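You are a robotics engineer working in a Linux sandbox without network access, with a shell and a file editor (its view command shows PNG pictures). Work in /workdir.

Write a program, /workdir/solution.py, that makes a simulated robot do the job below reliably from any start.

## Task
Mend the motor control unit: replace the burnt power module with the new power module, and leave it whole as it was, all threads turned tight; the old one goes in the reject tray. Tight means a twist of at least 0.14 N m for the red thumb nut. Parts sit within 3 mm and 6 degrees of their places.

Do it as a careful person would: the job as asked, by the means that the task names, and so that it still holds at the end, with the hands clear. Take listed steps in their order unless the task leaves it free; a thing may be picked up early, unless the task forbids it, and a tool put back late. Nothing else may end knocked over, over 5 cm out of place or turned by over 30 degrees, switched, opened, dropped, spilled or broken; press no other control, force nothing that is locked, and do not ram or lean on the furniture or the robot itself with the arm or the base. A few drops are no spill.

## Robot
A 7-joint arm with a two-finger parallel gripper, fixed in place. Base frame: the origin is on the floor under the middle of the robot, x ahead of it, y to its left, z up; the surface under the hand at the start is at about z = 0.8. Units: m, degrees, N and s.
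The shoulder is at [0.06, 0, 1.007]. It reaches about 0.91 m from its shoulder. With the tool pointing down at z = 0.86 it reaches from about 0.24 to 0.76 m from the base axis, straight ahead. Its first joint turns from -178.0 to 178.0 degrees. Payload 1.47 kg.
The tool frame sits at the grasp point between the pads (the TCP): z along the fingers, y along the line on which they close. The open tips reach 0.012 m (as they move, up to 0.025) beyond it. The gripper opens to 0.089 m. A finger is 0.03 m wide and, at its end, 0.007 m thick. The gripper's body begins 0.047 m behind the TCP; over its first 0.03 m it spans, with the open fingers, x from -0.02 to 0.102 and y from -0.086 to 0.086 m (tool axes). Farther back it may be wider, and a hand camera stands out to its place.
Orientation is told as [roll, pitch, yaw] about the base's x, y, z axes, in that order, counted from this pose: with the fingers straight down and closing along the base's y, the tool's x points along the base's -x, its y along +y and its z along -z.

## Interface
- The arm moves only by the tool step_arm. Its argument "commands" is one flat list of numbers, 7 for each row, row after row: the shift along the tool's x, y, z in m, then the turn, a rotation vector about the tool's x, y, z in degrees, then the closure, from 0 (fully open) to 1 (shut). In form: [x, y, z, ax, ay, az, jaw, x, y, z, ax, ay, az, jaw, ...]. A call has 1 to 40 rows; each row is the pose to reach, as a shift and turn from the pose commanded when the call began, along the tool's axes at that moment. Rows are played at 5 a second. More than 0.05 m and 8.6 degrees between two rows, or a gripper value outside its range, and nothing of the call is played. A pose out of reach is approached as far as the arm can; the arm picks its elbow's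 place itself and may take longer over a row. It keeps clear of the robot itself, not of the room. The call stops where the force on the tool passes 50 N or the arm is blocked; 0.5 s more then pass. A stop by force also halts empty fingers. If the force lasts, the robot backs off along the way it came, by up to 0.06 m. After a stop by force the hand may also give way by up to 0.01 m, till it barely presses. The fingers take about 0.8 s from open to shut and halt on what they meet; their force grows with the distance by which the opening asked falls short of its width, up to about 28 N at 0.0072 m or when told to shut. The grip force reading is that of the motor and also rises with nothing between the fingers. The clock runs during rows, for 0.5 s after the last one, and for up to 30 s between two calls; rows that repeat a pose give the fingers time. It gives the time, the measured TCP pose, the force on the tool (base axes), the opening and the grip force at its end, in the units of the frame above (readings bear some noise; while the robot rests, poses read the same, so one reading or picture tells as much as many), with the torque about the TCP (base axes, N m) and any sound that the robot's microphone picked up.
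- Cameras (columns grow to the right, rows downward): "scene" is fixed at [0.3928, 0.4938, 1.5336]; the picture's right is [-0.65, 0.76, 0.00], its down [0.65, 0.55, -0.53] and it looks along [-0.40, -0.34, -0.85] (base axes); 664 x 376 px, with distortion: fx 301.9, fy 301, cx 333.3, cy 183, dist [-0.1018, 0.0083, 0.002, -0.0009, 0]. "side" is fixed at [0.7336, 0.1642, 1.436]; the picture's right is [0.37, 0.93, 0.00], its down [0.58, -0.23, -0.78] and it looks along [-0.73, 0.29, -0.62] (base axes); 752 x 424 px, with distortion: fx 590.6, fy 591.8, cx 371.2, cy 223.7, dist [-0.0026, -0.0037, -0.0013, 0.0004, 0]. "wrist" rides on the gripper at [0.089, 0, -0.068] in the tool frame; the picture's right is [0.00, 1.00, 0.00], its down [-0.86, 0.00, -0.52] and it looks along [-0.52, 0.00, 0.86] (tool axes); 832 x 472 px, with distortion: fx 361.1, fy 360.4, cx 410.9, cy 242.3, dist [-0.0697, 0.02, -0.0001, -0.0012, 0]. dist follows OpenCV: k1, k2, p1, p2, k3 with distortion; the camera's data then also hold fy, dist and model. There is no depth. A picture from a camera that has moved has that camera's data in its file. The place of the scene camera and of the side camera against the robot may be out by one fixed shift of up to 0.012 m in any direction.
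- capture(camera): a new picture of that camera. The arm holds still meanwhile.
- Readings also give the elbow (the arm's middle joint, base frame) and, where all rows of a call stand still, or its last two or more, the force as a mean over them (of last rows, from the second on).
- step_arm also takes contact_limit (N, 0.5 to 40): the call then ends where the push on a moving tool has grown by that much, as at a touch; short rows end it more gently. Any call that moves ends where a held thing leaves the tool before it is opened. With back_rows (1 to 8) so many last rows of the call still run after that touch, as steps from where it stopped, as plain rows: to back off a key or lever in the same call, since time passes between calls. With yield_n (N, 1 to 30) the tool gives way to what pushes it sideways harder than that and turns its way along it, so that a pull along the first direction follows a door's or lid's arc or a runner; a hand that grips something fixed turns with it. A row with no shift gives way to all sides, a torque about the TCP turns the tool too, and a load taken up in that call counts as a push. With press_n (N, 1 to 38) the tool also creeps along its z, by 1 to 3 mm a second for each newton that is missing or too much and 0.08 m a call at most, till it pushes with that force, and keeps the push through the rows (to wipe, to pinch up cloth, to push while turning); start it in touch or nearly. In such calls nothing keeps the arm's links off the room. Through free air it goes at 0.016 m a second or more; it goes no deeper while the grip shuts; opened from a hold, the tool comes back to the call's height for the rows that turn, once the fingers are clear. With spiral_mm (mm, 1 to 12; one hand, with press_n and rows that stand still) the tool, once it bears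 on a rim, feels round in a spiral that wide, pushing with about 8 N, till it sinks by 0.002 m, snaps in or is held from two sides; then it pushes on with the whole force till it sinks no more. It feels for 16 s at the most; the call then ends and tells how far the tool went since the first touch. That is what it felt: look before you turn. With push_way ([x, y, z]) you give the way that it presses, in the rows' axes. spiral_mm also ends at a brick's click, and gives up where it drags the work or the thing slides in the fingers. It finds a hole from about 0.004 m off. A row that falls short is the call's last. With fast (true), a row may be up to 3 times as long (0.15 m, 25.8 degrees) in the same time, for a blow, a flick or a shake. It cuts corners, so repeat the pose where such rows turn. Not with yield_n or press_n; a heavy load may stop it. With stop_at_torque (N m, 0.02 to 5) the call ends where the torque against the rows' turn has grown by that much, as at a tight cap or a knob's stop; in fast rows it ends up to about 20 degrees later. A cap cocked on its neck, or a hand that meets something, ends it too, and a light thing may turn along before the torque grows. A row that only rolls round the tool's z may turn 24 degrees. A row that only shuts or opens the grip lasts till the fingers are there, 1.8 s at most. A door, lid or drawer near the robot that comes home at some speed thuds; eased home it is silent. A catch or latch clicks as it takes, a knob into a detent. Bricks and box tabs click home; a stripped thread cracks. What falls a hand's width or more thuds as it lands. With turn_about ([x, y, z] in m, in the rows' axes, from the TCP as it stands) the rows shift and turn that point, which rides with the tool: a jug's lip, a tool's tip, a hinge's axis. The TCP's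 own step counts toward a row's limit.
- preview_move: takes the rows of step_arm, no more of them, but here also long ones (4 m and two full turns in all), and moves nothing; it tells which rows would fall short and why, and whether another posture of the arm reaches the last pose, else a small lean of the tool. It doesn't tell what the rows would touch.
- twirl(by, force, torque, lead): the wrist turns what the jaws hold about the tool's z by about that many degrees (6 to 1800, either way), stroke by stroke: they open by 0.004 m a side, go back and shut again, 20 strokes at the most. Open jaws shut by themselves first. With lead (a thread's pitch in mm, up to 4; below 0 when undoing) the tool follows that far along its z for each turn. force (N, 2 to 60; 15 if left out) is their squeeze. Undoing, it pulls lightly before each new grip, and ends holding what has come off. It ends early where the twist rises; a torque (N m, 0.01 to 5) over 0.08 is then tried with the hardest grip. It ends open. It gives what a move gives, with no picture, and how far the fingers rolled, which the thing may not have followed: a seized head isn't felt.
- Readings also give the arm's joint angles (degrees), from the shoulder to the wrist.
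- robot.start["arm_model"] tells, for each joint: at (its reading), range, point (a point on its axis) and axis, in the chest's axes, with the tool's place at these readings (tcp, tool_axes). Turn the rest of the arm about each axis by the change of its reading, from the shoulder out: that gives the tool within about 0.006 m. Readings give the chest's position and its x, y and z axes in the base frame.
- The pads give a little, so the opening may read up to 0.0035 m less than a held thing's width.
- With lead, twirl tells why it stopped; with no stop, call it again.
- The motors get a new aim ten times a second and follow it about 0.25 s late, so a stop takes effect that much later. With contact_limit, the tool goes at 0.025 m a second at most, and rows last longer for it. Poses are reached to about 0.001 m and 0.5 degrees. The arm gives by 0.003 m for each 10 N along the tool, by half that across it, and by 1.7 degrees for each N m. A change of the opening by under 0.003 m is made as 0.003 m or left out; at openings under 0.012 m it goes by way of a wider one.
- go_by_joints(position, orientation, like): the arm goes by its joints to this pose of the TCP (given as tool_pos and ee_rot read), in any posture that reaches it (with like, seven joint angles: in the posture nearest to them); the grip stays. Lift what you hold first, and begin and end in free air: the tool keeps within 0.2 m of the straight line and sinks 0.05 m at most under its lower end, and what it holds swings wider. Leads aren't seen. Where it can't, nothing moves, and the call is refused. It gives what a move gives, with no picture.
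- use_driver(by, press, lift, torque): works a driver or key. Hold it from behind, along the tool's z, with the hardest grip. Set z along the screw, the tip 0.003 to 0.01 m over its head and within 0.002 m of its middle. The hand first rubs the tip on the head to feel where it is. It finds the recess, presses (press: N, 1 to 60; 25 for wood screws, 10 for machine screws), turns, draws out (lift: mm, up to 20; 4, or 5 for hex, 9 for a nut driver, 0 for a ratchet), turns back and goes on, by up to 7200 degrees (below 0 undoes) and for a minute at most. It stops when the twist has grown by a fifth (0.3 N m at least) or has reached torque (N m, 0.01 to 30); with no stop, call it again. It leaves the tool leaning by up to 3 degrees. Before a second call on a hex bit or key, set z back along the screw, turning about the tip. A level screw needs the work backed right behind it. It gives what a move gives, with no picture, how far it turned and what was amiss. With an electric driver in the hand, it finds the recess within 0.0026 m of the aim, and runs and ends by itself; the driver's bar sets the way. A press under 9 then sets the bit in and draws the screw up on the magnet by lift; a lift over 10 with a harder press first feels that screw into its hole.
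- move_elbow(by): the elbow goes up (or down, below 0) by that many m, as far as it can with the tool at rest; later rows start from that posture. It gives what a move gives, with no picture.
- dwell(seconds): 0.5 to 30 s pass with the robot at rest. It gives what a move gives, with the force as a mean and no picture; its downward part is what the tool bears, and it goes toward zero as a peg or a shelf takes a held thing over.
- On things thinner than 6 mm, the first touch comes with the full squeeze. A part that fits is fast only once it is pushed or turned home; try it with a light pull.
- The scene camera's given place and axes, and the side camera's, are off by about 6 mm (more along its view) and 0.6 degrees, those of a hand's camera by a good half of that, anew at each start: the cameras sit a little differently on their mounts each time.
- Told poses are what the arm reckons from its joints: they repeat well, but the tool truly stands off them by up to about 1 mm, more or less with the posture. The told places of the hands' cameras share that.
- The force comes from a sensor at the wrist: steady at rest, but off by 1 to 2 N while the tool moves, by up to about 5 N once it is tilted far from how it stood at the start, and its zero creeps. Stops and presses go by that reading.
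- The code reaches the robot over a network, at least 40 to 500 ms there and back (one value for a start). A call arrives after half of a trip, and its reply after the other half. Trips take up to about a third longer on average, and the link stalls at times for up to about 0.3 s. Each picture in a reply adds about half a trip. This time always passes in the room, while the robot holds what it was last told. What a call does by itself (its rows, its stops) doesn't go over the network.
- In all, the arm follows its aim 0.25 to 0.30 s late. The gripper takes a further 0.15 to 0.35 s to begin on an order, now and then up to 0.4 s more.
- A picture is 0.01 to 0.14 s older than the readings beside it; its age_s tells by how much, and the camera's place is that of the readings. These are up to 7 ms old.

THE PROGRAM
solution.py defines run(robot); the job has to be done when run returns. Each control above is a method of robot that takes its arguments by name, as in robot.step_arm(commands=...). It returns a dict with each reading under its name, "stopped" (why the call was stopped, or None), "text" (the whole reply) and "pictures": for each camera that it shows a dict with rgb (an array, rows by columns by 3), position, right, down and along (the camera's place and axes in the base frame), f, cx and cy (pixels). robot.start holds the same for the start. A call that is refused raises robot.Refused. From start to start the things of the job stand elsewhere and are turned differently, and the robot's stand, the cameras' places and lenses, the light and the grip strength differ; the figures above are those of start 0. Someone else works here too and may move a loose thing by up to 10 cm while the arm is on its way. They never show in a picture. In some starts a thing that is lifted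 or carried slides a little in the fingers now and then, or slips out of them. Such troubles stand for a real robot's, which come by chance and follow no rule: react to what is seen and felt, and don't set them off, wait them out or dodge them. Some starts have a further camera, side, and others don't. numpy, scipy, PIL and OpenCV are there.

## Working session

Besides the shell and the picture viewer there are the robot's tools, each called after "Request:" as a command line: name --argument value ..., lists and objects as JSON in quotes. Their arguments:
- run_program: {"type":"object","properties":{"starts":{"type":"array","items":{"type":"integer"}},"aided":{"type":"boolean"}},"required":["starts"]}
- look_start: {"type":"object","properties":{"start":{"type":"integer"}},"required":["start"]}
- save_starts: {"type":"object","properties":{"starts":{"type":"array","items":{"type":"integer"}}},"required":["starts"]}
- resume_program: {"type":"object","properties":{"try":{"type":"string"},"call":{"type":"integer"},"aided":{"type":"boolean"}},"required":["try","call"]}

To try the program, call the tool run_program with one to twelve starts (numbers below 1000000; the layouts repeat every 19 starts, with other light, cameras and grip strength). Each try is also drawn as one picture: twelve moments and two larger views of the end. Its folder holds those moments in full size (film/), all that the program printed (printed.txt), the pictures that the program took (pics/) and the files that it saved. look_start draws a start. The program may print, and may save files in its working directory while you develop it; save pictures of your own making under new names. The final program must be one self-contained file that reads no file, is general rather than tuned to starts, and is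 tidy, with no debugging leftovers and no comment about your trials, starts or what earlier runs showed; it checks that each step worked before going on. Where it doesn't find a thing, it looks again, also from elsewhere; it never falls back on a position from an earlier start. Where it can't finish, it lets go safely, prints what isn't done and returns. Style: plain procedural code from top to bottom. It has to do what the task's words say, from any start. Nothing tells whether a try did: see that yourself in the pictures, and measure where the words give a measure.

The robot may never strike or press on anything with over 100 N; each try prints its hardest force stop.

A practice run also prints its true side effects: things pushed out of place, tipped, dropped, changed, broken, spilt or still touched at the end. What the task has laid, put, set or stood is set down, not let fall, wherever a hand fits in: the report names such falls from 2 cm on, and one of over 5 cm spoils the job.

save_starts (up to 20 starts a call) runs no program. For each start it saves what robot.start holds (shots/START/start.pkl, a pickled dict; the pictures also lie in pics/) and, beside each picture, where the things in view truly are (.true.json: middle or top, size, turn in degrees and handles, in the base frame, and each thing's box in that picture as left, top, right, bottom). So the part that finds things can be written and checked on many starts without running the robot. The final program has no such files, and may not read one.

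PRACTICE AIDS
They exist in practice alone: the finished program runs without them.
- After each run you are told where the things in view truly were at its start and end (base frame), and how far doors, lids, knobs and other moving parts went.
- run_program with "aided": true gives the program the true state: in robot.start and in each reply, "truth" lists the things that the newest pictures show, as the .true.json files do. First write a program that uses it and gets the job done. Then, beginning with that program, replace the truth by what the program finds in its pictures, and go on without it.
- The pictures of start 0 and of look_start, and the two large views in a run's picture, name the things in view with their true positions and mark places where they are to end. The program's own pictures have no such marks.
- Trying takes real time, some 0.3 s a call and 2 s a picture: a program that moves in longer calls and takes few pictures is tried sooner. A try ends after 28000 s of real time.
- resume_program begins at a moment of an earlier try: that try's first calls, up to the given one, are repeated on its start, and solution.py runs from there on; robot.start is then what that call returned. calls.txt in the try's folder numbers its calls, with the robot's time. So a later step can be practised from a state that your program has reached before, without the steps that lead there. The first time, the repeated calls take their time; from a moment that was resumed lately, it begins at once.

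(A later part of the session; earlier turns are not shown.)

```bash
cd /workdir; ls -l --time-style=full-iso runs/*/printed.txt runs/*/solution.py; cut -c1-260 runs/005*/printed.txt
```

```text
-rw-r--r-- 1 agent agent  4908 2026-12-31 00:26:18.961569306 +0000 runs/002_start0/printed.txt
-rw-r--r-- 1 agent agent  3310 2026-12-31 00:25:53.862349984 +0000 runs/002_start0/solution.py
-rw-r--r-- 1 agent agent 12176 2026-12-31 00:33:42.298625465 +0000 runs/003_start0/printed.txt
-rw-r--r-- 1 agent agent  3253 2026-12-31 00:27:34.584161605 +0000 runs/003_start0/solution.py
-rw-r--r-- 1 agent agent 10957 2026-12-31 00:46:56.225101976 +0000 runs/004_start0/printed.txt
-rw-r--r-- 1 agent agent  3913 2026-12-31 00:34:52.419424749 +0000 runs/004_start0/solution.py
-rw-r--r-- 1 agent agent  5095 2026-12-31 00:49:40.619303219 +0000 runs/005_start1/printed.txt
-rw-r--r-- 1 agent agent  3594 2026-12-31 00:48:56.048220249 +0000 runs/005_start1/solution.py
-rw-r--r-- 1 agent agent  5123 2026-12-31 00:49:38.262105393 +0000 runs/005_start2/printed.txt
-rw-r--r-- 1 agent agent  3594 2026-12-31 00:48:57.400763577 +0000 runs/005_start2/solution.py
-rw-r--r-- 1 agent agent  5078 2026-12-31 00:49:44.270771361 +0000 runs/005_start3/printed.txt
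-rw-r--r-- 1 agent agent  3594 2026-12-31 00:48:52.409326016 +0000 runs/005_start3/solution.py
start t 0.0 p [0.3351, 0.3193, 1.1393] rot [0.0, 0.0, 0.0] F [-0.2, -0.1, -0.1] T [0.01, -0.03, 0.0] w 0.0887 g 0.0 j [49.1, -9.4, 0.2, 98.8, 0.0, 90.7, -130.8] stop None
move t 4.7 p [0.3347, 0.4456, 1.0126] rot [0.1, -0.1, -153.2] F [0.1, 0.0, 0.2] T [0.01, 0.0, 0.0] w 0.0308 g 0.0 j [50.2, 9.1, 8.9, 98.4, -1.5, 72.7, 32.7] stop None
move t 8.0 p [0.3356, 0.527, 0.93] rot [0.1, 0.0, 107.7] F [-0.1, -0.1, 0.9] T [0.01, -0.03, -0.01] w 0.0308 g 0.0 j [64.7, 25.9, -3.0, 88.6, 1.5, 65.7, 133.8] stop None
still t 8.9 p [0.3355, 0.5266, 0.9298] rot [0.1, 0.0, 107.8] F [-0.2, -0.1, 0.6] T [0.01, -0.03, 0.0] w 0.0308 g 0.0 j [64.7, 25.8, -2.9, 88.7, 1.5, 65.6, 133.6] stop None
still t 9.8 p [0.3355, 0.5267, 0.9298] rot [0.1, 0.0, 107.8] F [-0.2, 0.0, 0.7] T [0.0, -0.02, 0.01] w 0.0308 g 0.0 j [64.7, 25.8, -2.9, 88.7, 1.5, 65.6, 133.6] stop None
still t 10.7 p [0.3355, 0.5267, 0.9298] rot [0.1, 0.0, 107.8] F [-0.2, -0.1, 0.6] T [0.01, -0.04, 0.0] w 0.0308 g 0.0 j [64.7, 25.8, -2.9, 88.7, 1.5, 65.6, 133.6] stop None
corr t 11.7 p [0.3345, 0.5273, 0.9297] rot [-0.3, -0.3, 107.4] F [-0.1, -0.2, 0.7] T [0.04, -0.02, 0.0] w 0.0308 g 0.0 j [64.9, 25.4, -3.0, 89.4, 1.4, 64.8, 134.3] stop None
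corr t 12.6 p [0.3352, 0.5263, 0.9303] rot [0.1, 0.0, 107.3] F [-0.1, 0.0, 0.2] T [-0.01, -0.01, 0.0] w 0.0308 g 0.0 j [64.7, 25.7, -3.0, 88.7, 1.6, 65.7, 134.1] stop None
corr t 13.5 p [0.3351, 0.5278, 0.9306] rot [0.1, -0.1, 107.4] F [-0.2, -0.3, 0.5] T [0.05, -0.01, 0.0] w 0.0308 g 0.1 j [64.8, 25.9, -3.0, 88.3, 1.6, 65.8, 134.1] stop None
tiny t 14.4 p [0.3351, 0.5277, 0.9305] rot [0.1, 0.0, 107.3] F [-0.2, -0.2, 0.7] T [0.03, -0.03, 0.0] w 0.0308 g 0.1 j [64.8, 25.9, -3.0, 88.3, 1.6, 65.8, 134.1] stop None
tiny t 15.3 p [0.3352, 0.5263, 0.9305] rot [0.1, 0.0, 107.3] F [-0.4, 0.0, 0.4] T [0.0, -0.05, 0.0] w 0.0308 g 0.0 j [64.7, 25.7, -3.0, 88.7, 1.6, 65.7, 134.1] stop None
tiny t 16.2 p [0.3351, 0.5264, 0.9306] rot [0.1, 0.0, 107.3] F [-0.5, 0.1, 0.4] T [-0.03, -0.08, 0.0] w 0.0308 g 0.2 j [64.7, 25.7, -3.0, 88.7, 1.5, 65.7, 134.1] stop None
tiny t 17.1 p [0.3351, 0.5264, 0.9306] rot [0.1, 0.0, 107.3] F [-0.5, 0.0, 0.2] T [0.0, -0.07, 0.0] w 0.0308 g 0.1 j [64.7, 25.7, -3.0, 88.7, 1.5, 65.7, 134.1] stop None
tiny t 18.1 p [0.3342, 0.5269, 0.9306] rot [0.1, 0.0, 107.4] F [-0.2, 0.0, 0.3] T [0.0, -0.03, 0.0] w 0.0308 g 0.2 j [64.8, 25.7, -3.0, 88.6, 1.5, 65.7, 134.2] stop None
tiny t 19.0 p [0.3344, 0.5268, 0.9305] rot [0.1, 0.0, 107.3] F [-0.1, -0.2, 0.3] T [0.02, -0.02, 0.0] w 0.0308 g 0.0 j [64.8, 25.7, -3.0, 88.6, 1.5, 65.7, 134.2] stop None
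roll -270 24 0 {} t 22.1 p [0.3346, 0.5277, 0.9304] rot [-0.4, 0.2, 17.7] F [-0.1, 0.0, 0.6] T [0.03, -0.01, 0.0] w 0.0308 g 0.0 j [31.1, 32.2, 41.2, 87.3, -22.1, 69.3, -121.7] stop None
roll 270 24 0 {} t 25.3 p [0.335, 0.5275, 0.9303] rot [0.2, 0.2, 107.4] F [-0.1, 0.2, 0.1] T [-0.04, -0.01, 0.0] w 0.0308 g 0.0 j [63.5, 26.1, -1.3, 88.1, 0.6, 66.1, 134.7] stop None
roll -270 24 -0.00075 {} t 28.4 p [0.3351, 0.5268, 0.9307] rot [-0.4, -0.1, 17.6] F [-0.5, -0.1, 0.7] T [0.02, -0.07, 0.0] w 0.0308 g 0.1 j [31.5, 31.7, 40.4, 87.6, -21.7, 68.9, -121.9] stop None
roll 270 24 0.00075 {} t 31.6 p [0.3349, 0.5275, 0.9299] rot [-0.1, 0.1, 107.3] F [0.3, -0.5, 0.0] T [0.08, 0.02, 0.01] w 0.0308 g 0.1 j [63.9, 25.8, -1.8, 88.6, 0.7, 65.6, 134.7] stop None
refused -270 45 0 {'fast': True} row 1 steps farther than a row can; nothing moved
refused 270 45 0 {'fast': True} row 1 steps farther than a row can; nothing moved
roll -270 25.5 0 {'fast': True} t 34.9 p [0.3356, 0.5274, 0.9301] rot [-0.4, 0.0, 17.5] F [-0.4, -0.2, 0.9] T [0.03, -0.08, 0.0] w 0.0308 g 0.0 j [31.8, 31.9, 40.2, 87.3, -21.6, 69.1, -121.9] stop None
roll 270 25.5 0 {'fast': True} t 37.8 p [0.3343, 0.5276, 0.9303] rot [0.1, 0.2, 107.1] F [0.0, -0.3, 0.0] T [0.03, 0.0, 0.0] w 0.0308 g 0.0 j [64.0, 26.0, -1.9, 88.3, 0.8, 65.9, 134.9] stop None
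roll -270 24 0 {'stop_at_torque': 0.1} t 41.0 p [0.3351, 0.5275, 0.9304] rot [-0.5, 0.1, 17.3] F [-0.2, -0.4, 0.3] T [0.04, -0.02, 0.0] w 0.0308 g 0.0 j [32.0, 31.8, 40.0, 87.3, -21.5, 69.1, -121.8] stop None
roll 270 24 0 {'stop_at_torque': 0.1} t 44.1 p [0.3352, 0.5271, 0.9304] rot [-0.1, 0.0, 107.1] F [-0.3, -0.1, 0.6] T [0.01, -0.04, 0.0] w 0.0308 g 0.1 j [64.1, 25.7, -2.1, 88.7, 0.9, 65.5, 134.7] stop None
roll -135 24 0 {} t 46.2 p [0.3347, 0.5276, 0.9301] rot [0.2, 0.0, -117.3] F [-0.2, 0.2, 0.1] T [-0.03, -0.04, 0.0] w 0.0308 g 0.1 j [47.1, 27.0, 19.4, 88.4, -9.7, 66.2, 5.8] stop None
roll 135 24 0 {} t 48.1 p [0.3351, 0.5276, 0.9305] rot [0.3, 0.1, 107.3] F [-0.1, -0.2, 0.5] T [0.0, -0.04, 0.0] w 0.0308 g 0.0 j [63.1, 26.0, -0.9, 88.2, 0.6, 66.0, 134.7] stop None
clock: 48.1
tool_pos: [0.3351, 0.5276, 0.9305]
ee_rot: [0.3, 0.1, 107.3]
contact_force: [-0.1, -0.2, 0.5]
wrist_torque: [0.0, -0.04, 0.0]
gripper_width: 0.0308
grasp_force: 0.0
joint angles: [63.1, 26.0, -0.9, 88.2, 0.6, 66.0, 134.7]
elbow: [0.1399, 0.156, 1.247]
joints allow a turn about the tool's z of: [50.0, -340.0]
chest position: [-0.0, 0.0001, 1.0068]
chest axes: [[1.0, 0.0, 0.0], [0.0, 1.0, 0.0], [0.0, 0.0, 1.0]]
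start t 0.0 p [0.1447, 0.3295, 1.0701] rot [0.0, 0.0, 0.0] F [0.0, 0.0, 0.1] T [0.0, 0.0, 0.0] w 0.0887 g 0.0 j [75.1, -27.0, 0.4, 125.7, 0.2, 81.3, -104.5] stop None
move t 4.6 p [0.2294, 0.3494, 0.985] rot [-0.3, 0.1, -155.7] F [-0.1, -0.2, -0.3] T [0.03, -0.01, 0.0] w 0.0312 g 0.0 j [43.1, -17.5, 19.0, 130.9, 6.3, 65.5, 34.4] stop None
move t 7.8 p [0.2853, 0.3615, 0.93] rot [0.4, 0.2, 103.2] F [0.0, -0.4, 0.1] T [0.06, 0.01, 0.01] w 0.0312 g 0.0 j [28.6, -6.4, 28.7, 129.4, 3.7, 56.7, 131.9] stop None
still t 8.7 p [0.2852, 0.3614, 0.9301] rot [0.3, 0.2, 103.3] F [0.1, -0.2, -0.1] T [0.03, 0.02, 0.01] w 0.0312 g 0.0 j [28.6, -6.4, 28.7, 129.4, 3.8, 56.6, 131.8] stop None
still t 9.5 p [0.2852, 0.3614, 0.9301] rot [0.3, 0.2, 103.3] F [0.2, -0.3, 0.2] T [0.05, 0.03, 0.01] w 0.0312 g 0.0 j [28.6, -6.4, 28.7, 129.4, 3.8, 56.6, 131.8] stop None
still t 10.3 p [0.2852, 0.3614, 0.9301] rot [0.3, 0.2, 103.3] F [0.0, -0.4, 0.0] T [0.06, 0.01, 0.01] w 0.0312 g 0.0 j [28.6, -6.4, 28.7, 129.4, 3.8, 56.6, 131.8] stop None
corr t 11.1 p [0.2851, 0.3628, 0.9301] rot [-0.1, 0.0, 102.8] F [0.0, -0.2, -0.1] T [0.03, 0.0, 0.01] w 0.0312 g 0.0 j [28.7, -6.5, 28.8, 129.7, 3.7, 56.0, 132.4] stop None
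corr t 11.9 p [0.2849, 0.361, 0.9301] rot [-0.1, 0.0, 103.3] F [-0.2, -0.2, -0.3] T [0.03, -0.03, 0.01] w 0.0312 g 0.2 j [28.7, -6.8, 28.7, 129.9, 3.9, 56.0, 131.7] stop None
corr t 12.8 p [0.2849, 0.3627, 0.9301] rot [-0.1, 0.0, 103.3] F [-0.2, -0.6, -0.4] T [0.08, -0.02, 0.0] w 0.0312 g 0.1 j [28.7, -6.6, 28.8, 129.7, 3.7, 56.0, 131.9] stop None
tiny t 13.6 p [0.2849, 0.3626, 0.93] rot [-0.1, 0.0, 103.3] F [-0.2, -0.6, -0.3] T [0.09, -0.03, 0.0] w 0.0312 g 0.0 j [28.7, -6.6, 28.8, 129.7, 3.7, 56.0, 131.9] stop None
tiny t 14.4 p [0.2849, 0.3626, 0.93] rot [-0.1, 0.0, 103.3] F [-0.3, -0.5, -0.3] T [0.08, -0.04, 0.0] w 0.0312 g 0.1 j [28.7, -6.6, 28.8, 129.7, 3.7, 56.0, 131.9] stop None
tiny t 15.2 p [0.285, 0.3612, 0.93] rot [-0.1, 0.0, 103.3] F [-0.1, -0.3, -0.5] T [0.04, 0.0, 0.0] w 0.0312 g 0.1 j [28.7, -6.8, 28.7, 130.0, 3.9, 56.0, 131.7] stop None
tiny t 16.1 p [0.2849, 0.3612, 0.93] rot [-0.1, 0.0, 103.3] F [-0.1, -0.3, -0.5] T [0.05, -0.01, 0.01] w 0.0312 g 0.1 j [28.7, -6.8, 28.7, 129.9, 3.9, 56.0, 131.7] stop None
tiny t 16.9 p [0.2849, 0.3624, 0.9303] rot [-0.1, 0.0, 103.3] F [0.2, -0.5, -0.1] T [0.07, 0.03, 0.0] w 0.0315 g 0.1 j [28.7, -6.6, 28.8, 129.7, 3.7, 56.0, 131.9] stop None
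tiny t 17.7 p [0.2849, 0.3623, 0.9302] rot [-0.1, 0.0, 103.3] F [0.3, -0.2, -0.1] T [0.03, 0.05, 0.01] w 0.0315 g 0.1 j [28.7, -6.6, 28.8, 129.7, 3.7, 56.0, 131.9] stop None
roll -270 24 0 {} t 20.7 p [0.2848, 0.3622, 0.9302] rot [0.0, -0.1, 13.3] F [-0.1, -0.5, 0.1] T [0.08, -0.01, 0.0] w 0.0315 g 0.1 j [42.1, -6.0, 15.7, 129.7, 1.9, 56.0, -136.6] stop None
roll 270 24 0 {} t 23.8 p [0.2842, 0.3626, 0.9299] rot [0.0, 0.0, 103.0] F [-0.5, -0.2, -0.1] T [0.03, -0.07, 0.01] w 0.0312 g 0.1 j [26.1, -6.7, 31.4, 129.7, 4.2, 56.1, 131.9] stop None
roll -270 24 -0.00075 {} t 26.8 p [0.285, 0.3621, 0.9304] rot [0.0, -0.1, 13.2] F [-0.2, -0.4, -0.1] T [0.06, -0.03, 0.01] w 0.0315 g 0.0 j [40.6, -6.1, 17.2, 129.7, 2.1, 56.0, -136.7] stop None
roll 270 24 0.00075 {} t 29.8 p [0.2845, 0.3626, 0.9298] rot [-0.1, 0.0, 102.8] F [-0.2, -0.4, -0.3] T [0.07, -0.04, 0.0] w 0.0312 g 0.1 j [31.6, -6.4, 26.1, 129.7, 3.3, 56.0, 132.8] stop None
refused -270 45 0 {'fast': True} row 1 steps farther than a row can; nothing moved
refused 270 45 0 {'fast': True} row 1 steps farther than a row can; nothing moved
roll -270 25.5 0 {'fast': True} t 32.9 p [0.2852, 0.362, 0.9298] rot [0.1, -0.2, 13.2] F [0.0, -0.5, 0.2] T [0.07, 0.0, 0.0] w 0.0315 g 0.0 j [44.1, -6.0, 13.8, 129.9, 1.7, 55.8, -136.4] stop None
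roll 270 25.5 0 {'fast': True} t 35.7 p [0.2853, 0.3623, 0.9297] rot [0.0, -0.1, 102.9] F [-0.1, -0.2, 0.1] T [0.04, -0.01, 0.0] w 0.0312 g 0.0 j [27.9, -6.5, 29.4, 129.6, 3.9, 56.1, 132.1] stop None
roll -270 24 0 {'stop_at_torque': 0.1} t 38.8 p [0.2848, 0.3627, 0.9294] rot [-0.1, -0.3, 13.3] F [-0.6, -0.3, -0.2] T [0.07, -0.07, 0.01] w 0.0312 g 0.1 j [41.7, -5.9, 16.2, 129.8, 1.7, 55.8, -136.4] stop None
roll 270 24 0 {'stop_at_torque': 0.1} t 41.8 p [0.2849, 0.3623, 0.9299] rot [0.0, 0.0, 102.9] F [0.1, -0.8, 0.1] T [0.12, 0.02, 0.0] w 0.0315 g 0.0 j [32.1, -6.2, 25.5, 129.6, 3.2, 56.2, 132.7] stop None
roll -135 24 0 {} t 43.6 p [0.2848, 0.3627, 0.9302] rot [0.2, 0.1, -121.5] F [-0.1, -0.2, -0.1] T [0.04, 0.0, 0.0] w 0.0315 g 0.0 j [38.5, -6.1, 19.3, 129.7, 2.2, 56.0, -2.0] stop None
roll 135 24 0 {} t 45.5 p [0.285, 0.3626, 0.93] rot [0.0, -0.1, 102.9] F [-0.2, -0.6, 0.1] T [0.1, -0.03, 0.01] w 0.0312 g 0.0 j [30.0, -6.4, 27.4, 129.6, 3.6, 56.1, 132.4] stop None
clock: 45.5
tool_pos: [0.285, 0.3626, 0.93]
ee_rot: [0.0, -0.1, 102.9]
contact_force: [-0.2, -0.6, 0.1]
wrist_torque: [0.1, -0.03, 0.01]
gripper_width: 0.0312
grasp_force: 0.0
joint angles: [30.0, -6.4, 27.4, 129.6, 3.6, 56.1, 132.4]
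elbow: [0.0599, 0.028, 1.3029]
joints allow a turn about the tool's z of: [40.0, -310.0]
chest position: [0.0001, -0.0001, 1.007]
chest axes: [[1.0, 0.0, 0.0], [0.0, 1.0, 0.0], [0.0, 0.0, 1.0]]
start t 0.0 p [0.2798, 0.2758, 1.0433] rot [0.0, 0.0, 0.1] F [0.0, -0.1, 0.0] T [0.01, 0.0, 0.0] w 0.0887 g 0.1 j [50.6, -24.6, 0.7, 128.2, 0.3, 76.4, -128.9] stop None
move t 4.8 p [0.3445, 0.3155, 0.9784] rot [0.1, -0.2, -153.7] F [0.3, -0.2, 0.2] T [0.04, 0.04, 0.01] w 0.0316 g 0.0 j [28.2, -9.2, 18.7, 124.5, 3.2, 64.5, 19.0] stop None
move t 8.8 p [0.3921, 0.3441, 0.9302] rot [-0.2, -0.1, 91.0] F [-0.2, -0.3, 0.3] T [0.04, -0.03, 0.0] w 0.0316 g 0.0 j [24.4, 4.0, 22.1, 118.9, -1.8, 57.2, 136.4] stop None
still t 10.1 p [0.392, 0.3439, 0.9302] rot [-0.2, -0.1, 91.1] F [-0.2, -0.2, 0.2] T [0.03, -0.04, 0.0] w 0.0316 g 0.0 j [24.4, 3.9, 22.1, 119.0, -1.8, 57.2, 136.3] stop None
still t 11.3 p [0.392, 0.3439, 0.9302] rot [-0.2, -0.1, 91.1] F [-0.2, -0.3, 0.2] T [0.04, -0.04, 0.0] w 0.0316 g 0.1 j [24.4, 3.9, 22.1, 119.0, -1.8, 57.2, 136.3] stop None
still t 12.5 p [0.392, 0.3439, 0.9302] rot [-0.2, -0.1, 91.1] F [-0.1, -0.1, 0.1] T [0.02, -0.02, 0.0] w 0.0316 g 0.0 j [24.4, 3.9, 22.1, 119.0, -1.8, 57.2, 136.3] stop None
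corr t 13.7 p [0.392, 0.3439, 0.9302] rot [-0.2, -0.1, 91.1] F [-0.2, 0.0, 0.1] T [0.01, -0.03, 0.0] w 0.0316 g 0.0 j [24.4, 3.9, 22.1, 119.0, -1.8, 57.2, 136.3] stop None
corr t 14.9 p [0.392, 0.3438, 0.9302] rot [0.3, -0.2, 90.6] F [0.0, -0.2, 0.1] T [0.03, 0.0, 0.0] w 0.0316 g 0.0 j [24.3, 4.1, 22.0, 118.7, -1.4, 57.6, 136.4] stop None
corr t 16.1 p [0.3916, 0.3441, 0.9301] rot [-0.1, 0.4, 91.1] F [0.4, 0.1, -0.4] T [-0.01, 0.06, 0.0] w 0.0316 g 0.0 j [24.5, 4.2, 22.1, 118.6, -2.2, 57.8, 136.7] stop None
tiny t 17.4 p [0.3916, 0.3439, 0.9299] rot [0.0, 0.4, 91.1] F [0.4, 0.0, -0.5] T [0.0, 0.07, 0.0] w 0.0316 g 0.1 j [24.5, 4.2, 22.1, 118.6, -2.2, 57.8, 136.6] stop None
tiny t 18.6 p [0.3916, 0.3439, 0.9299] rot [0.0, 0.4, 91.1] F [0.4, 0.0, -0.3] T [-0.01, 0.07, 0.0] w 0.0316 g 0.0 j [24.5, 4.2, 22.1, 118.6, -2.2, 57.8, 136.6] stop None
tiny t 19.8 p [0.3914, 0.3429, 0.93] rot [0.0, 0.4, 91.1] F [0.3, 0.1, -0.3] T [-0.02, 0.05, 0.0] w 0.0316 g 0.1 j [24.5, 4.0, 22.1, 118.8, -2.1, 57.7, 136.5] stop None
tiny t 21.1 p [0.3913, 0.3429, 0.93] rot [0.0, 0.4, 91.1] F [0.2, 0.2, -0.5] T [-0.02, 0.03, 0.0] w 0.0316 g 0.1 j [24.5, 4.0, 22.1, 118.8, -2.1, 57.7, 136.5] stop None
tiny t 22.3 p [0.3912, 0.3441, 0.9299] rot [0.0, 0.4, 91.1] F [0.1, 0.0, -0.2] T [0.0, 0.01, 0.0] w 0.0316 g 0.1 j [24.5, 4.2, 22.1, 118.6, -2.2, 57.8, 136.6] stop None
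tiny t 23.5 p [0.3913, 0.344, 0.9299] rot [0.0, 0.4, 91.1] F [0.4, 0.1, -0.3] T [-0.01, 0.06, 0.0] w 0.0316 g 0.0 j [24.5, 4.2, 22.1, 118.6, -2.2, 57.8, 136.6] stop None
roll -270 24 0 {} t 26.9 p [0.3914, 0.3437, 0.9294] rot [-0.1, -0.2, 1.4] F [0.2, 0.0, 0.2] T [0.0, 0.03, 0.0] w 0.0316 g 0.0 j [15.3, 4.3, 31.4, 119.0, -2.9, 57.3, -133.2] stop None
roll 270 24 0 {} t 30.3 p [0.3909, 0.3441, 0.9295] rot [0.2, 0.2, 91.2] F [0.0, -0.1, -0.1] T [0.01, 0.01, 0.0] w 0.0316 g 0.0 j [25.8, 4.2, 20.7, 118.7, -1.7, 57.7, 136.2] stop None
roll -270 24 -0.00075 {} t 33.7 p [0.3914, 0.3443, 0.93] rot [-0.2, -0.2, 1.5] F [-0.1, 0.2, 0.2] T [-0.02, -0.02, 0.0] w 0.0316 g 0.2 j [16.6, 4.4, 30.2, 118.7, -2.9, 57.6, -133.2] stop None
roll 270 24 0.00075 {} t 37.2 p [0.3914, 0.3444, 0.9298] rot [0.1, 0.2, 91.3] F [0.1, -0.3, -0.1] T [0.04, 0.01, 0.0] w 0.0316 g 0.0 j [26.5, 4.2, 20.0, 118.5, -1.8, 57.8, 136.2] stop None
refused -270 45 0 {'fast': True} row 1 steps farther than a row can; nothing moved
refused 270 45 0 {'fast': True} row 1 steps farther than a row can; nothing moved
roll -270 25.5 0 {'fast': True} t 41.3 p [0.3914, 0.3437, 0.9298] rot [-0.2, 0.1, 1.6] F [0.2, -0.3, 0.1] T [0.04, 0.02, -0.01] w 0.0316 g 0.0 j [17.2, 4.4, 29.5, 118.7, -2.6, 57.6, -133.6] stop None
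roll 270 25.5 0 {'fast': True} t 44.5 p [0.3913, 0.3436, 0.9295] rot [0.2, 0.4, 91.1] F [0.4, -0.1, -0.2] T [0.02, 0.06, -0.01] w 0.0316 g 0.1 j [27.1, 4.2, 19.3, 118.5, -1.8, 57.9, 136.3] stop None
roll -270 24 0 {'stop_at_torque': 0.1} t 48.4 p [0.391, 0.3437, 0.93] rot [-0.5, 0.1, 1.2] F [0.0, -0.2, -0.2] T [0.03, 0.0, 0.0] w 0.0316 g 0.0 j [17.9, 4.5, 28.9, 118.5, -2.9, 58.0, -133.0] stop None
roll 270 24 0 {'stop_at_torque': 0.1} t 51.8 p [0.3911, 0.3441, 0.9295] rot [0.0, 0.2, 91.2] F [0.2, -0.4, 0.0] T [0.06, 0.04, 0.0] w 0.0316 g 0.1 j [27.6, 4.0, 18.9, 118.8, -1.7, 57.5, 136.2] stop None
roll -135 24 0 {} t 54.0 p [0.3915, 0.3435, 0.9293] rot [0.2, -0.3, -133.7] F [0.1, -0.2, -0.1] T [0.02, 0.02, 0.0] w 0.0316 g 0.1 j [23.0, 4.2, 23.6, 118.7, -2.2, 57.7, 1.4] stop None
roll 135 24 0 {} t 56.2 p [0.3914, 0.3439, 0.9294] rot [0.0, 0.1, 91.2] F [0.1, -0.1, 0.1] T [0.02, 0.03, 0.0] w 0.0316 g 0.0 j [27.7, 3.9, 18.8, 118.9, -1.6, 57.4, 136.1] stop None
clock: 56.2
tool_pos: [0.3914, 0.3439, 0.9294]
ee_rot: [0.0, 0.1, 91.2]
contact_force: [0.1, -0.1, 0.1]
wrist_torque: [0.02, 0.03, 0.0]
gripper_width: 0.0316
grasp_force: 0.0
joint angles: [27.7, 3.9, 18.8, 118.9, -1.6, 57.4, 136.1]
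elbow: [0.1141, 0.0471, 1.296]
joints allow a turn about the tool's z of: [40.0, -310.0]
chest position: [-0.0002, -0.0001, 1.0069]
chest axes: [[1.0, 0.0, 0.0], [0.0, 1.0, 0.0], [0.0, 0.0, 1.0]]
```

```bash
cd /workdir; cat > dev/vis0.py <<'E'
import numpy as np, cv2, pickle, json
def project(pic,P):
    P=np.asarray(P,float)-pic['position']
    z=P@pic['along']; x=P@pic['right']/z; y=P@pic['down']/z
    k1,k2,p1,p2,k3=pic['dist']; r2=x*x+y*y
    g=1+r2*(k1+r2*(k2+r2*k3))
    xd=x*g+2*p1*x*y+p2*(r2+2*x*x); yd=y*g+p1*(r2+2*y*y)+2*p2*x*y
    return np.stack([pic['f']*xd+pic['cx'],pic['fy']*yd+pic['cy']],-1)
def rect(pic,c,yaw,z,hw,hh,res=0.0002):
    a=np.radians(yaw); ex=np.array([np.cos(a),np.sin(a),0]); ey=np.array([-np.sin(a),np.cos(a),0])
    xs=np.arange(-hw,hw+1e-9,res); ys=np.arange(hh,-hh-1e-9,-res)
    P=np.array([c[0],c[1],z])+xs[None,:,None]*ex+ys[:,None,None]*ey
    uv=project(pic,P).astype(np.float32)
    return cv2.remap(pic['rgb'][:,:,::-1].copy(),uv[...,0],uv[...,1],cv2.INTER_CUBIC)
def grid(im,hw,hh,res,stepm=0.01):
    im=im.copy()
    for k in range(-20,21):
        x=int(round((k*stepm+hw)/res)); y=int(round((hh-k*stepm)/res))
        if 0<=x<im.shape[1]:
            im[::4,x]=(0,255,255); cv2.putText(im,str(int(round(k*stepm*1000))),(x+2,12),0,0.4,(0,0,255),1)
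        if 0<=y<im.shape[0]:
            im[y,::4]=(0,255,255); cv2.putText(im,str(int(round(k*stepm*1000))),(2,y-2),0,0.4,(0,0,255),1)
    return im
def load(f): return pickle.load(open(f,'rb'))
E
cat > t.py <<'E'
import sys; sys.path.insert(0,'dev')
from vis0 import *
ims=[]
for z in [0.852,0.868]:
  row=[]
  for n in 'bc':
    d=load(f'runs/002_start0/{n}.pkl')
    row.append(grid(rect(d['pic'],[0.1703,0.436],48,z,0.08,0.055),0.08,0.055,0.0002))
  ims.append(np.hstack(row))
cv2.imwrite('v/a.png',np.vstack(ims))
E
python3 t.py
```

```text
(no output)
```

View /workdir/v/a.png

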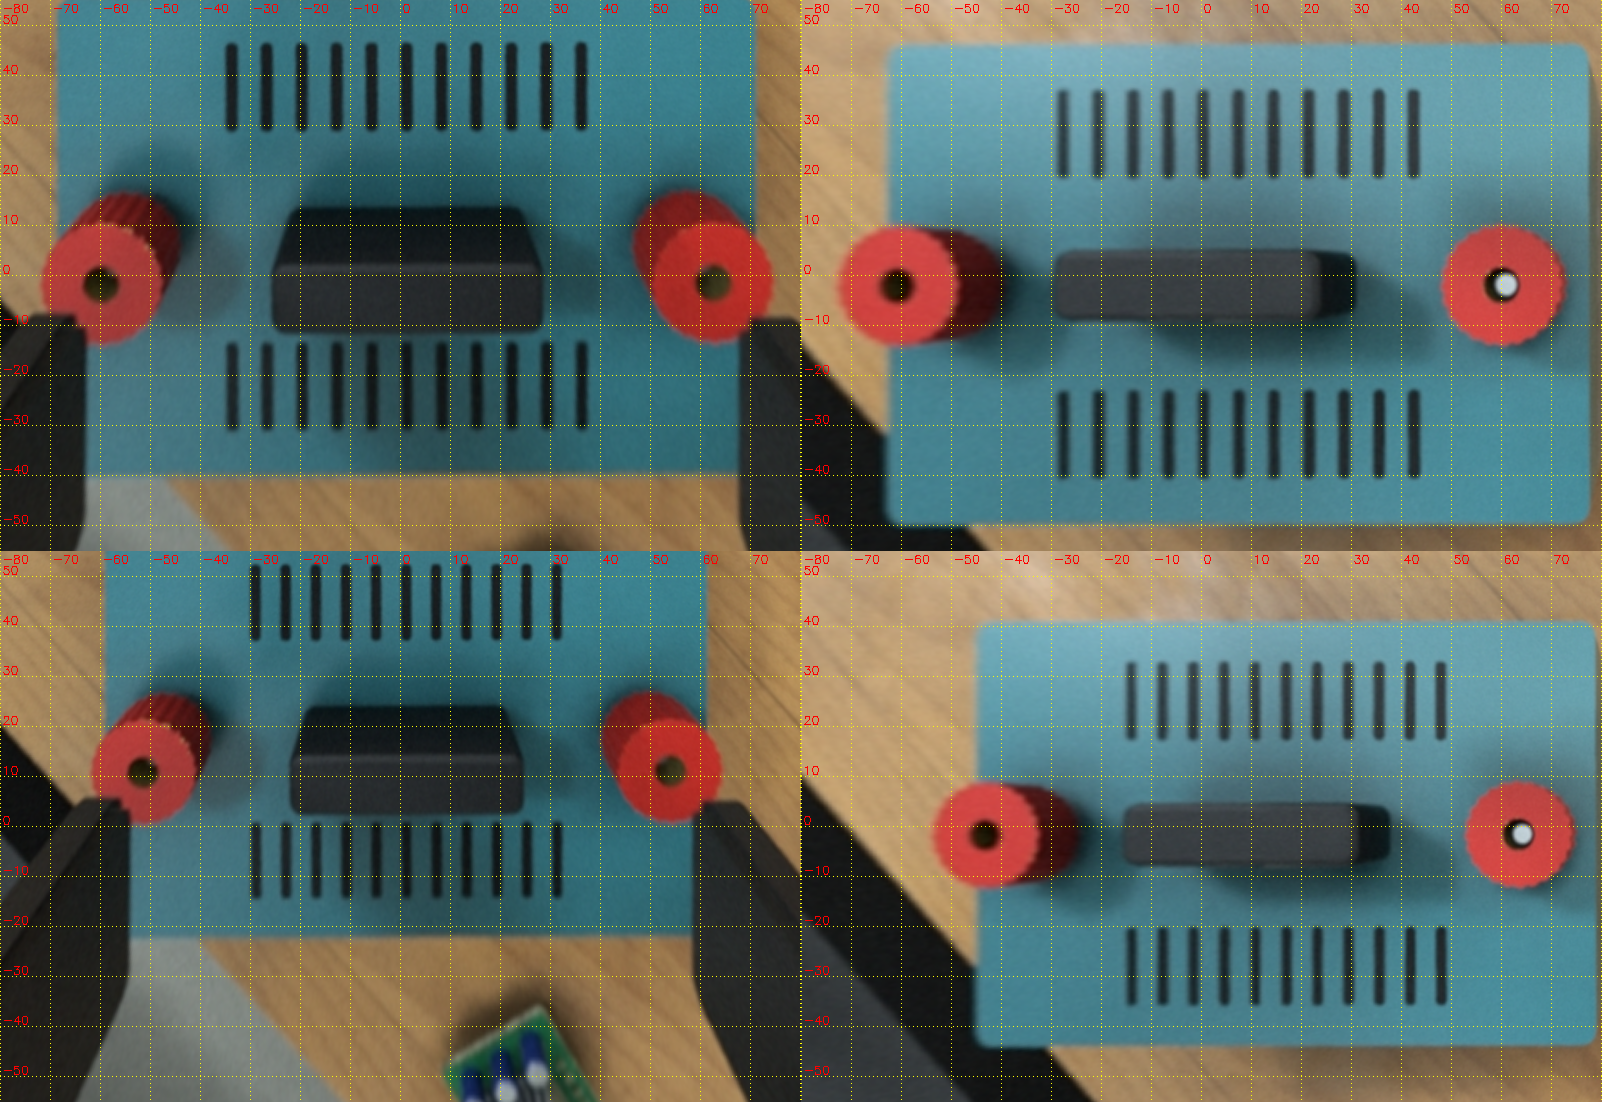

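```bash
cd /workdir; cat > dev/lib1.py <<'E'
import numpy as np, cv2, pickle, json
from scipy.spatial.transform import Rotation as Rot
R0=np.diag([-1.,1.,-1.])
S={}
LOG=open('log.txt','w',buffering=1)
def log(*a): print(*a,file=LOG)
STD=('clock','tool_pos','ee_rot','contact_force','wrist_torque','gripper_width','grasp_force','joint angles','elbow','chest position','chest axes',"joints allow a turn about the tool's z of")
def note(r,tag=''):
    S['r']=r
    ex=[l[:110] for l in r['text'].split('\n') if l.split(':')[0] not in STD and l]
    j=r['joint angles']
    log(f"[{S.setdefault('n',0)}]",tag,r['clock'],'p',np.round(np.array(r['tool_pos'])*1000,1).tolist(),'r',r['ee_rot'],'F',r['contact_force'],'Tz',r['wrist_torque'][2],'w',r['gripper_width'],r['grasp_force'],'j37',j[2],j[6],*ex)
    S['n']+=1
    return r
def pose():
    r=S['r']
    return np.array(r['tool_pos']), Rot.from_euler('xyz',r['ee_rot'],degrees=True).as_matrix()@R0
def yawR(yaw,tilt=0):
    return Rot.from_euler('z',yaw,degrees=True).as_matrix()@R0@Rot.from_euler('y',tilt,degrees=True).as_matrix()
def azim(p): return np.degrees(np.arctan2(p[1],p[0]-0.06))
def wrap(a): return (a+180)%360-180
def wrist(p,yaw): return wrap(azim(p)-180-yaw)
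def yaw_at(p,w): return azim(p)-180-w
def easy(p,yaw,period=180):
    return min((yaw+k for k in range(0,360,period)),key=lambda y:abs(wrist(p,y)))
def jaw_for(w): return float(np.clip(1-w/0.089,0,1))
def sync():
    S['p'],S['R']=pose()
    y=S['r']['ee_rot'][2]; j7=S['r']['joint angles'][6]
    w=wrist(S['p'],y); w+=360*round((j7-w)/360)
    S['yaw']=yaw_at(S['p'],w); S['tilt']=Rot.from_matrix(yawR(y).T@S['R']).as_rotvec(degrees=True)[1]
def play(way,tag='',**kw):
    rows=[]
    for p,yaw,tilt,jaw in way:
        rows+=[*(S['R'].T@(np.array(p)-S['p'])),*Rot.from_matrix(S['R'].T@yawR(yaw,tilt)).as_rotvec(degrees=True),jaw]
    r=note(S['robot'].step_arm(commands=[float(x) for x in rows],**kw),tag)
    p,S['yaw'],S['tilt'],S['jaw']=way[-1]
    S['p']=np.array(p,float); S['R']=yawR(S['yaw'],S['tilt'])
    if r['stopped'] or 'press_n' in kw or 'yield_n' in kw: sync()
    return r
def move(p,yaw=None,jaw=None,tilt=0,step=0.04,hold=0,tag='move',**kw):
    p=np.array(p,float); p0,y0,t0=S['p'],S['yaw'],S['tilt']
    if jaw is None: jaw=S['jaw']
    yaw=y0 if yaw is None else yaw_at(p,wrist(p,yaw))
    n=int(max(1,np.ceil(np.linalg.norm(p-p0)/step),np.ceil(np.hypot(yaw-y0,tilt-t0)/7.8)))
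    way=[(p0+(p-p0)*f,y0+(yaw-y0)*f,t0+(tilt-t0)*f,jaw) for f in np.arange(1,n+1)/n]
    way+=[way[-1]]*hold
    for k in range(0,len(way),40):
        r=play(way[k:k+40],tag,**kw)
        if r['stopped']: break
    return r
def movez(z,**kw): return move([S['p'][0],S['p'][1],z],**kw)
def roll_way(by,jaw,dz=0):
    n=int(np.ceil(abs(by)/23.5))
    return [(S['p']+[0,0,dz*f],S['yaw']+by*f,0,jaw) for f in np.arange(1,n+1)/n]
def here(jaw): return [(S['p'],S['yaw'],S['tilt'],jaw)]
def grip(jaw): return play(here(jaw),'grip')
def turn_to(w,tag='turn'):
    by=yaw_at(S['p'],w)-S['yaw']
    if abs(by)>0.5: return play(roll_way(by,S['jaw']),tag)
def snap(name,cam='wrist'):
    r=S['robot'].capture(camera=cam); S['n']+=1
    if r.get('truth'):
        S['truth']=r['truth']
        log('   truth',name,'; '.join(f"{t['name'][-12:]} {t['centre']} {t.get('yaw')} {t.get('tilt')}" for t in S['truth'] if 'centre' in t and any(w in t['name'] for w in ['unit','module','nut'])))
    pic=r['pictures'][cam]
    pickle.dump(dict(pic=pic,r={k:v for k,v in S['r'].items() if k not in('pictures',)},truth=r.get('truth')),open(name+'.pkl','wb'))
    return pic
def things(name):
    return [t for t in S['truth'] if t['name']==name and 'centre' in t]
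def begin(robot):
    S['robot']=robot; S['truth']=robot.start.get('truth')
    note(robot.start,'start'); sync()
    S['jaw']=1.0 if robot.start['grasp_force']>5 else jaw_for(robot.start['gripper_width'])
def dirv(a): return np.array([np.cos(np.radians(a)),np.sin(np.radians(a)),0])
E
cat > dev/e5.py <<'E'
OPEN=jaw_for(0.030)
def undo(n0,name):
    move([n0[0],n0[1],0.91],jaw=OPEN); turn_to(120)
    movez(0.880,step=0.01,contact_limit=5)
    for i in range(14):
        play(here(1.0)+roll_way(240,1.0,0.00067),f'undo{i}')
        if i>=8:
            z=S['p'][2]; 
            r=movez(z+0.003,step=0.001,contact_limit=3,hold=2,tag='pull')
            snap(f'{name}_pull{i}')
            if not r['stopped'] and r['contact_force'][2]>-2.5: break
            movez(z)
        play(here(OPEN)+roll_way(-240,OPEN),'back')
    movez(0.91,step=0.01)
    turn_to(0)
    snap(name+'_held')
def park(xy,z):
    move([xy[0],xy[1],S['p'][2]])
    movez(z+0.008)
    movez(z-0.006,step=0.002,contact_limit=3)
    grip(jaw_for(S['r']['gripper_width']+0.016))
    movez(0.91)
def run(robot):
    begin(robot)
    u=things('motor control unit')[0]; nuts=[t['centre'] for t in things('red thumb nut')]
    c=np.array(u['centre']); c[2]=0
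    y0=easy(c,u['yaw'],90)
    for k,(dy,z) in enumerate([(0,0.99),(0,0.90),(90,0.90),(-90,0.90)]):
        move(c+[0,0,z],y0+dy); snap(f'cal{k}')
    spots=[c+[-0.13,0.07,0],c+[-0.17,0.07,0]]
    for k in range(2):
        undo(nuts[k],f'n{k}'); park(spots[k],0.828)
    snap('parked')
    move(c+[0,0,0.92],easy(c,u['yaw']),jaw=jaw_for(0.03)); snap('cov0')
    u=things('control unit cover')[0]; c=np.array(u['centre']); c[2]=0
    move(c+[0,0,0.879],step=0.01); snap('cov1')
    grip(1.0); snap('cov2')
    movez(0.885,step=0.002,hold=2)
    movez(0.93,step=0.005,hold=2); snap('cov3')
    move(c+[-0.26,0.02,0.93],easy(c,0)); snap('cov4'); snap('cov4s','scene')
    park(c+[-0.26,0.02,0],0.853); snap('cov5')
    for k,(dy,z) in enumerate([(0,0.96),(0,0.89),(90,0.89),(-90,0.89)]):
        move(c+[0,0,max(z,S['p'][2])],y0+dy,jaw=0); movez(z); snap(f'in{k}')
    move(c+[0,0,0.89]+0.06*dirv(y0),y0); snap('in4')
E
cat dev/lib1.py dev/e5.py > solution.py
```

```text
(no output)
```

Request:
run_program --starts '[0,2,13]' --aided true

```text
start 0: the program ran to its end; ended at 206 s after 101 calls; force stops 0; side effects: none; picture: runs/006_start0/film.png
truly, at the start (base frame, m): motor control unit middle [0.17, 0.436, 0.83], turned 48.0 degrees; control unit cover middle [0.17, 0.436, 0.847], turned 48.0 degrees; power module middle [0.305, 0.366, 0.812], turned -101.0 degrees; red thumb nut middle [0.134, 0.395, 0.858], turned 48.0 degrees; red thumb nut middle [0.207, 0.477, 0.858], turned 48.0 degrees; reject tray top [0.247, 0.603, 0.802], turned -19.0 degrees; parts scale tare button middle [-0.023, 0.663, 0.819], slid to -0.0 (shut 0.0, open 0.002); tested parts tray middle [0.11, 0.655, 0.808], turned 0.0 degrees; parts scale middle [-0.065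, 0.725, 0.809], turned 0.0 degrees; reject tray middle [0.247, 0.603, 0.808], turned -19.0 degrees; flux pen middle [0.171, 0.725, 0.806], turned -90.0 degrees; soldering tile middle [0.17, 0.81, 0.803], turned 0.0 degrees; load switch board middle [0.17, 0.814, 0.808], turned 0.0 degrees
truly, at the end (base frame, m): motor control unit middle [0.17, 0.436, 0.83], turned 48.0 degrees; control unit cover middle [-0.09, 0.456, 0.821], turned 0.0 degrees; power module middle [0.305, 0.366, 0.812], turned -101.0 degrees; red thumb nut middle [0.042, 0.507, 0.806], turned -69.0 degrees; red thumb nut middle [0.0, 0.507, 0.806], turned -75.0 degrees; burnt power module middle [0.165, 0.43, 0.828], turned 48.0 degrees; reject tray top [0.247, 0.603, 0.802], turned -19.0 degrees; reject tray middle [0.247, 0.603, 0.808], turned -19.0 degrees; tested parts tray middle [0.11, 0.655, 0.808], turned 0.0 degrees; parts scale tare button middle [-0.023, 0.663, 0.819], slid to -0.0 (shut 0.0, open 0.002); flux pen middle [0.171, 0.725, 0.806], turned -90.0 degrees; parts scale middle [-0.065, 0.725, 0.809], turned 0.0 degrees; soldering tile middle [0.17, 0.81, 0.803], turned 0.0 degrees; load switch board middle [0.17, 0.814, 0.808], turned 0.0 degrees
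truly, parts that move: parts scale tare button slides from 0 (shut) to 2 (open) mm: -0 at the start, -0 to -0 on the way, -0 at the end; solder reel turns from 0 (shut) to 360 (open) degrees: -0 at the start, -0 to -0 on the way, -0 at the end

start 2: the program ran to its end; ended at 209 s after 101 calls; force stops 0; side effects: none; picture: runs/006_start2/film.png
truly, at the start (base frame, m): motor control unit middle [0.285, 0.362, 0.83], turned 11.0 degrees; control unit cover middle [0.285, 0.362, 0.847], turned 11.0 degrees; power module middle [0.446, 0.449, 0.812], turned 136.0 degrees; red thumb nut middle [0.231, 0.352, 0.858], turned 11.0 degrees; red thumb nut middle [0.339, 0.373, 0.858], turned 11.0 degrees; reject tray top [0.325, 0.516, 0.802], turned 17.0 degrees; tested parts tray middle [0.16, 0.555, 0.808], turned 0.0 degrees; parts scale tare button middle [0.027, 0.563, 0.819], slid to -0.0 (shut 0.0, open 0.002); reject tray middle [0.325, 0.516, 0.808], turned 17.0 degrees; flux pen middle [0.221, 0.625, 0.806], turned -90.0 degrees; parts scale middle [-0.015, 0.625, 0.809], turned 0.0 degrees
truly, at the end (base frame, m): motor control unit middle [0.285, 0.362, 0.83], turned 11.0 degrees; control unit cover middle [0.025, 0.383, 0.821], turned 0.0 degrees; power module middle [0.446, 0.449, 0.812], turned 136.0 degrees; red thumb nut middle [0.156, 0.432, 0.806], turned -107.0 degrees; red thumb nut middle [0.114, 0.433, 0.806], turned -108.0 degrees; burnt power module middle [0.277, 0.361, 0.828], turned 11.0 degrees; reject tray top [0.325, 0.516, 0.802], turned 17.0 degrees; reject tray middle [0.325, 0.516, 0.808], turned 17.0 degrees; tested parts tray middle [0.16, 0.555, 0.808], turned 0.0 degrees; flux pen middle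 [0.221, 0.625, 0.806], turned -90.0 degrees; parts scale tare button middle [0.027, 0.563, 0.819], slid to -0.0 (shut 0.0, open 0.002); iron cord middle [0.472, 0.65, 0.808]; soldering iron middle [0.39, 0.723, 0.838], turned 0.0 degrees; soldering tile middle [0.22, 0.71, 0.803], turned 0.0 degrees; load switch board middle [0.22, 0.714, 0.808], turned 0.0 degrees; iron stand middle [0.39, 0.733, 0.824], turned 0.0 degrees
truly, parts that move: parts scale tare button slides from 0 (shut) to 2 (open) mm: -0 at the start, -0 to -0 on the way, -0 at the end; solder reel turns from 0 (shut) to 360 (open) degrees: -0 at the start, -0 to -0 on the way, -0 at the end

start 13: the program ran to its end; ended at 206 s after 101 calls; force stops 0; side effects: none; picture: runs/006_start13/film.png
truly, at the start (base frame, m): motor control unit middle [0.323, 0.47, 0.83], turned -26.0 degrees; control unit cover middle [0.323, 0.47, 0.847], turned -26.0 degrees; power module middle [0.173, 0.482, 0.812], turned 7.0 degrees; red thumb nut middle [0.273, 0.495, 0.858], turned -26.0 degrees; red thumb nut middle [0.372, 0.446, 0.858], turned -26.0 degrees; reject tray top [0.253, 0.632, 0.802], turned -32.0 degrees; reject tray middle [0.253, 0.632, 0.808], turned -32.0 degrees; tested parts tray middle [0.11, 0.705, 0.808], turned 0.0 degrees; parts scale tare button middle [-0.023, 0.713, 0.819], slid to -0.0 (shut 0.0, open 0.002)
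truly, at the end (base frame, m): motor control unit middle [0.322, 0.47, 0.83], turned -26.0 degrees; control unit cover middle [0.062, 0.49, 0.821], turned 0.0 degrees; power module middle [0.173, 0.482, 0.812], turned 7.0 degrees; red thumb nut middle [0.193, 0.541, 0.806], turned -144.0 degrees; red thumb nut middle [0.153, 0.54, 0.806], turned -144.0 degrees; burnt power module middle [0.315, 0.473, 0.828], turned -26.0 degrees; reject tray top [0.253, 0.632, 0.802], turned -32.0 degrees; reject tray middle [0.253, 0.632, 0.808], turned -32.0 degrees; tested parts tray middle [0.11, 0.705, 0.808], turned 0.0 degrees; flux pen middle [0.171, 0.775, 0.806], turned -90.0 degrees; iron cord middle [0.422, 0.8, 0.808]; parts scale tare button middle [-0.023, 0.713, 0.819], slid to -0.0 (shut 0.0, open 0.002); soldering iron middle [0.34, 0.873, 0.838], turned 0.0 degrees
truly, parts that move: parts scale tare button slides from 0 (shut) to 2 (open) mm: -0 at the start, -0 to -0 on the way, -0 at the end; solder reel turns from 0 (shut) to 360 (open) degrees: -0 at the start, -0 to -0 on the way, -0 at the end
```

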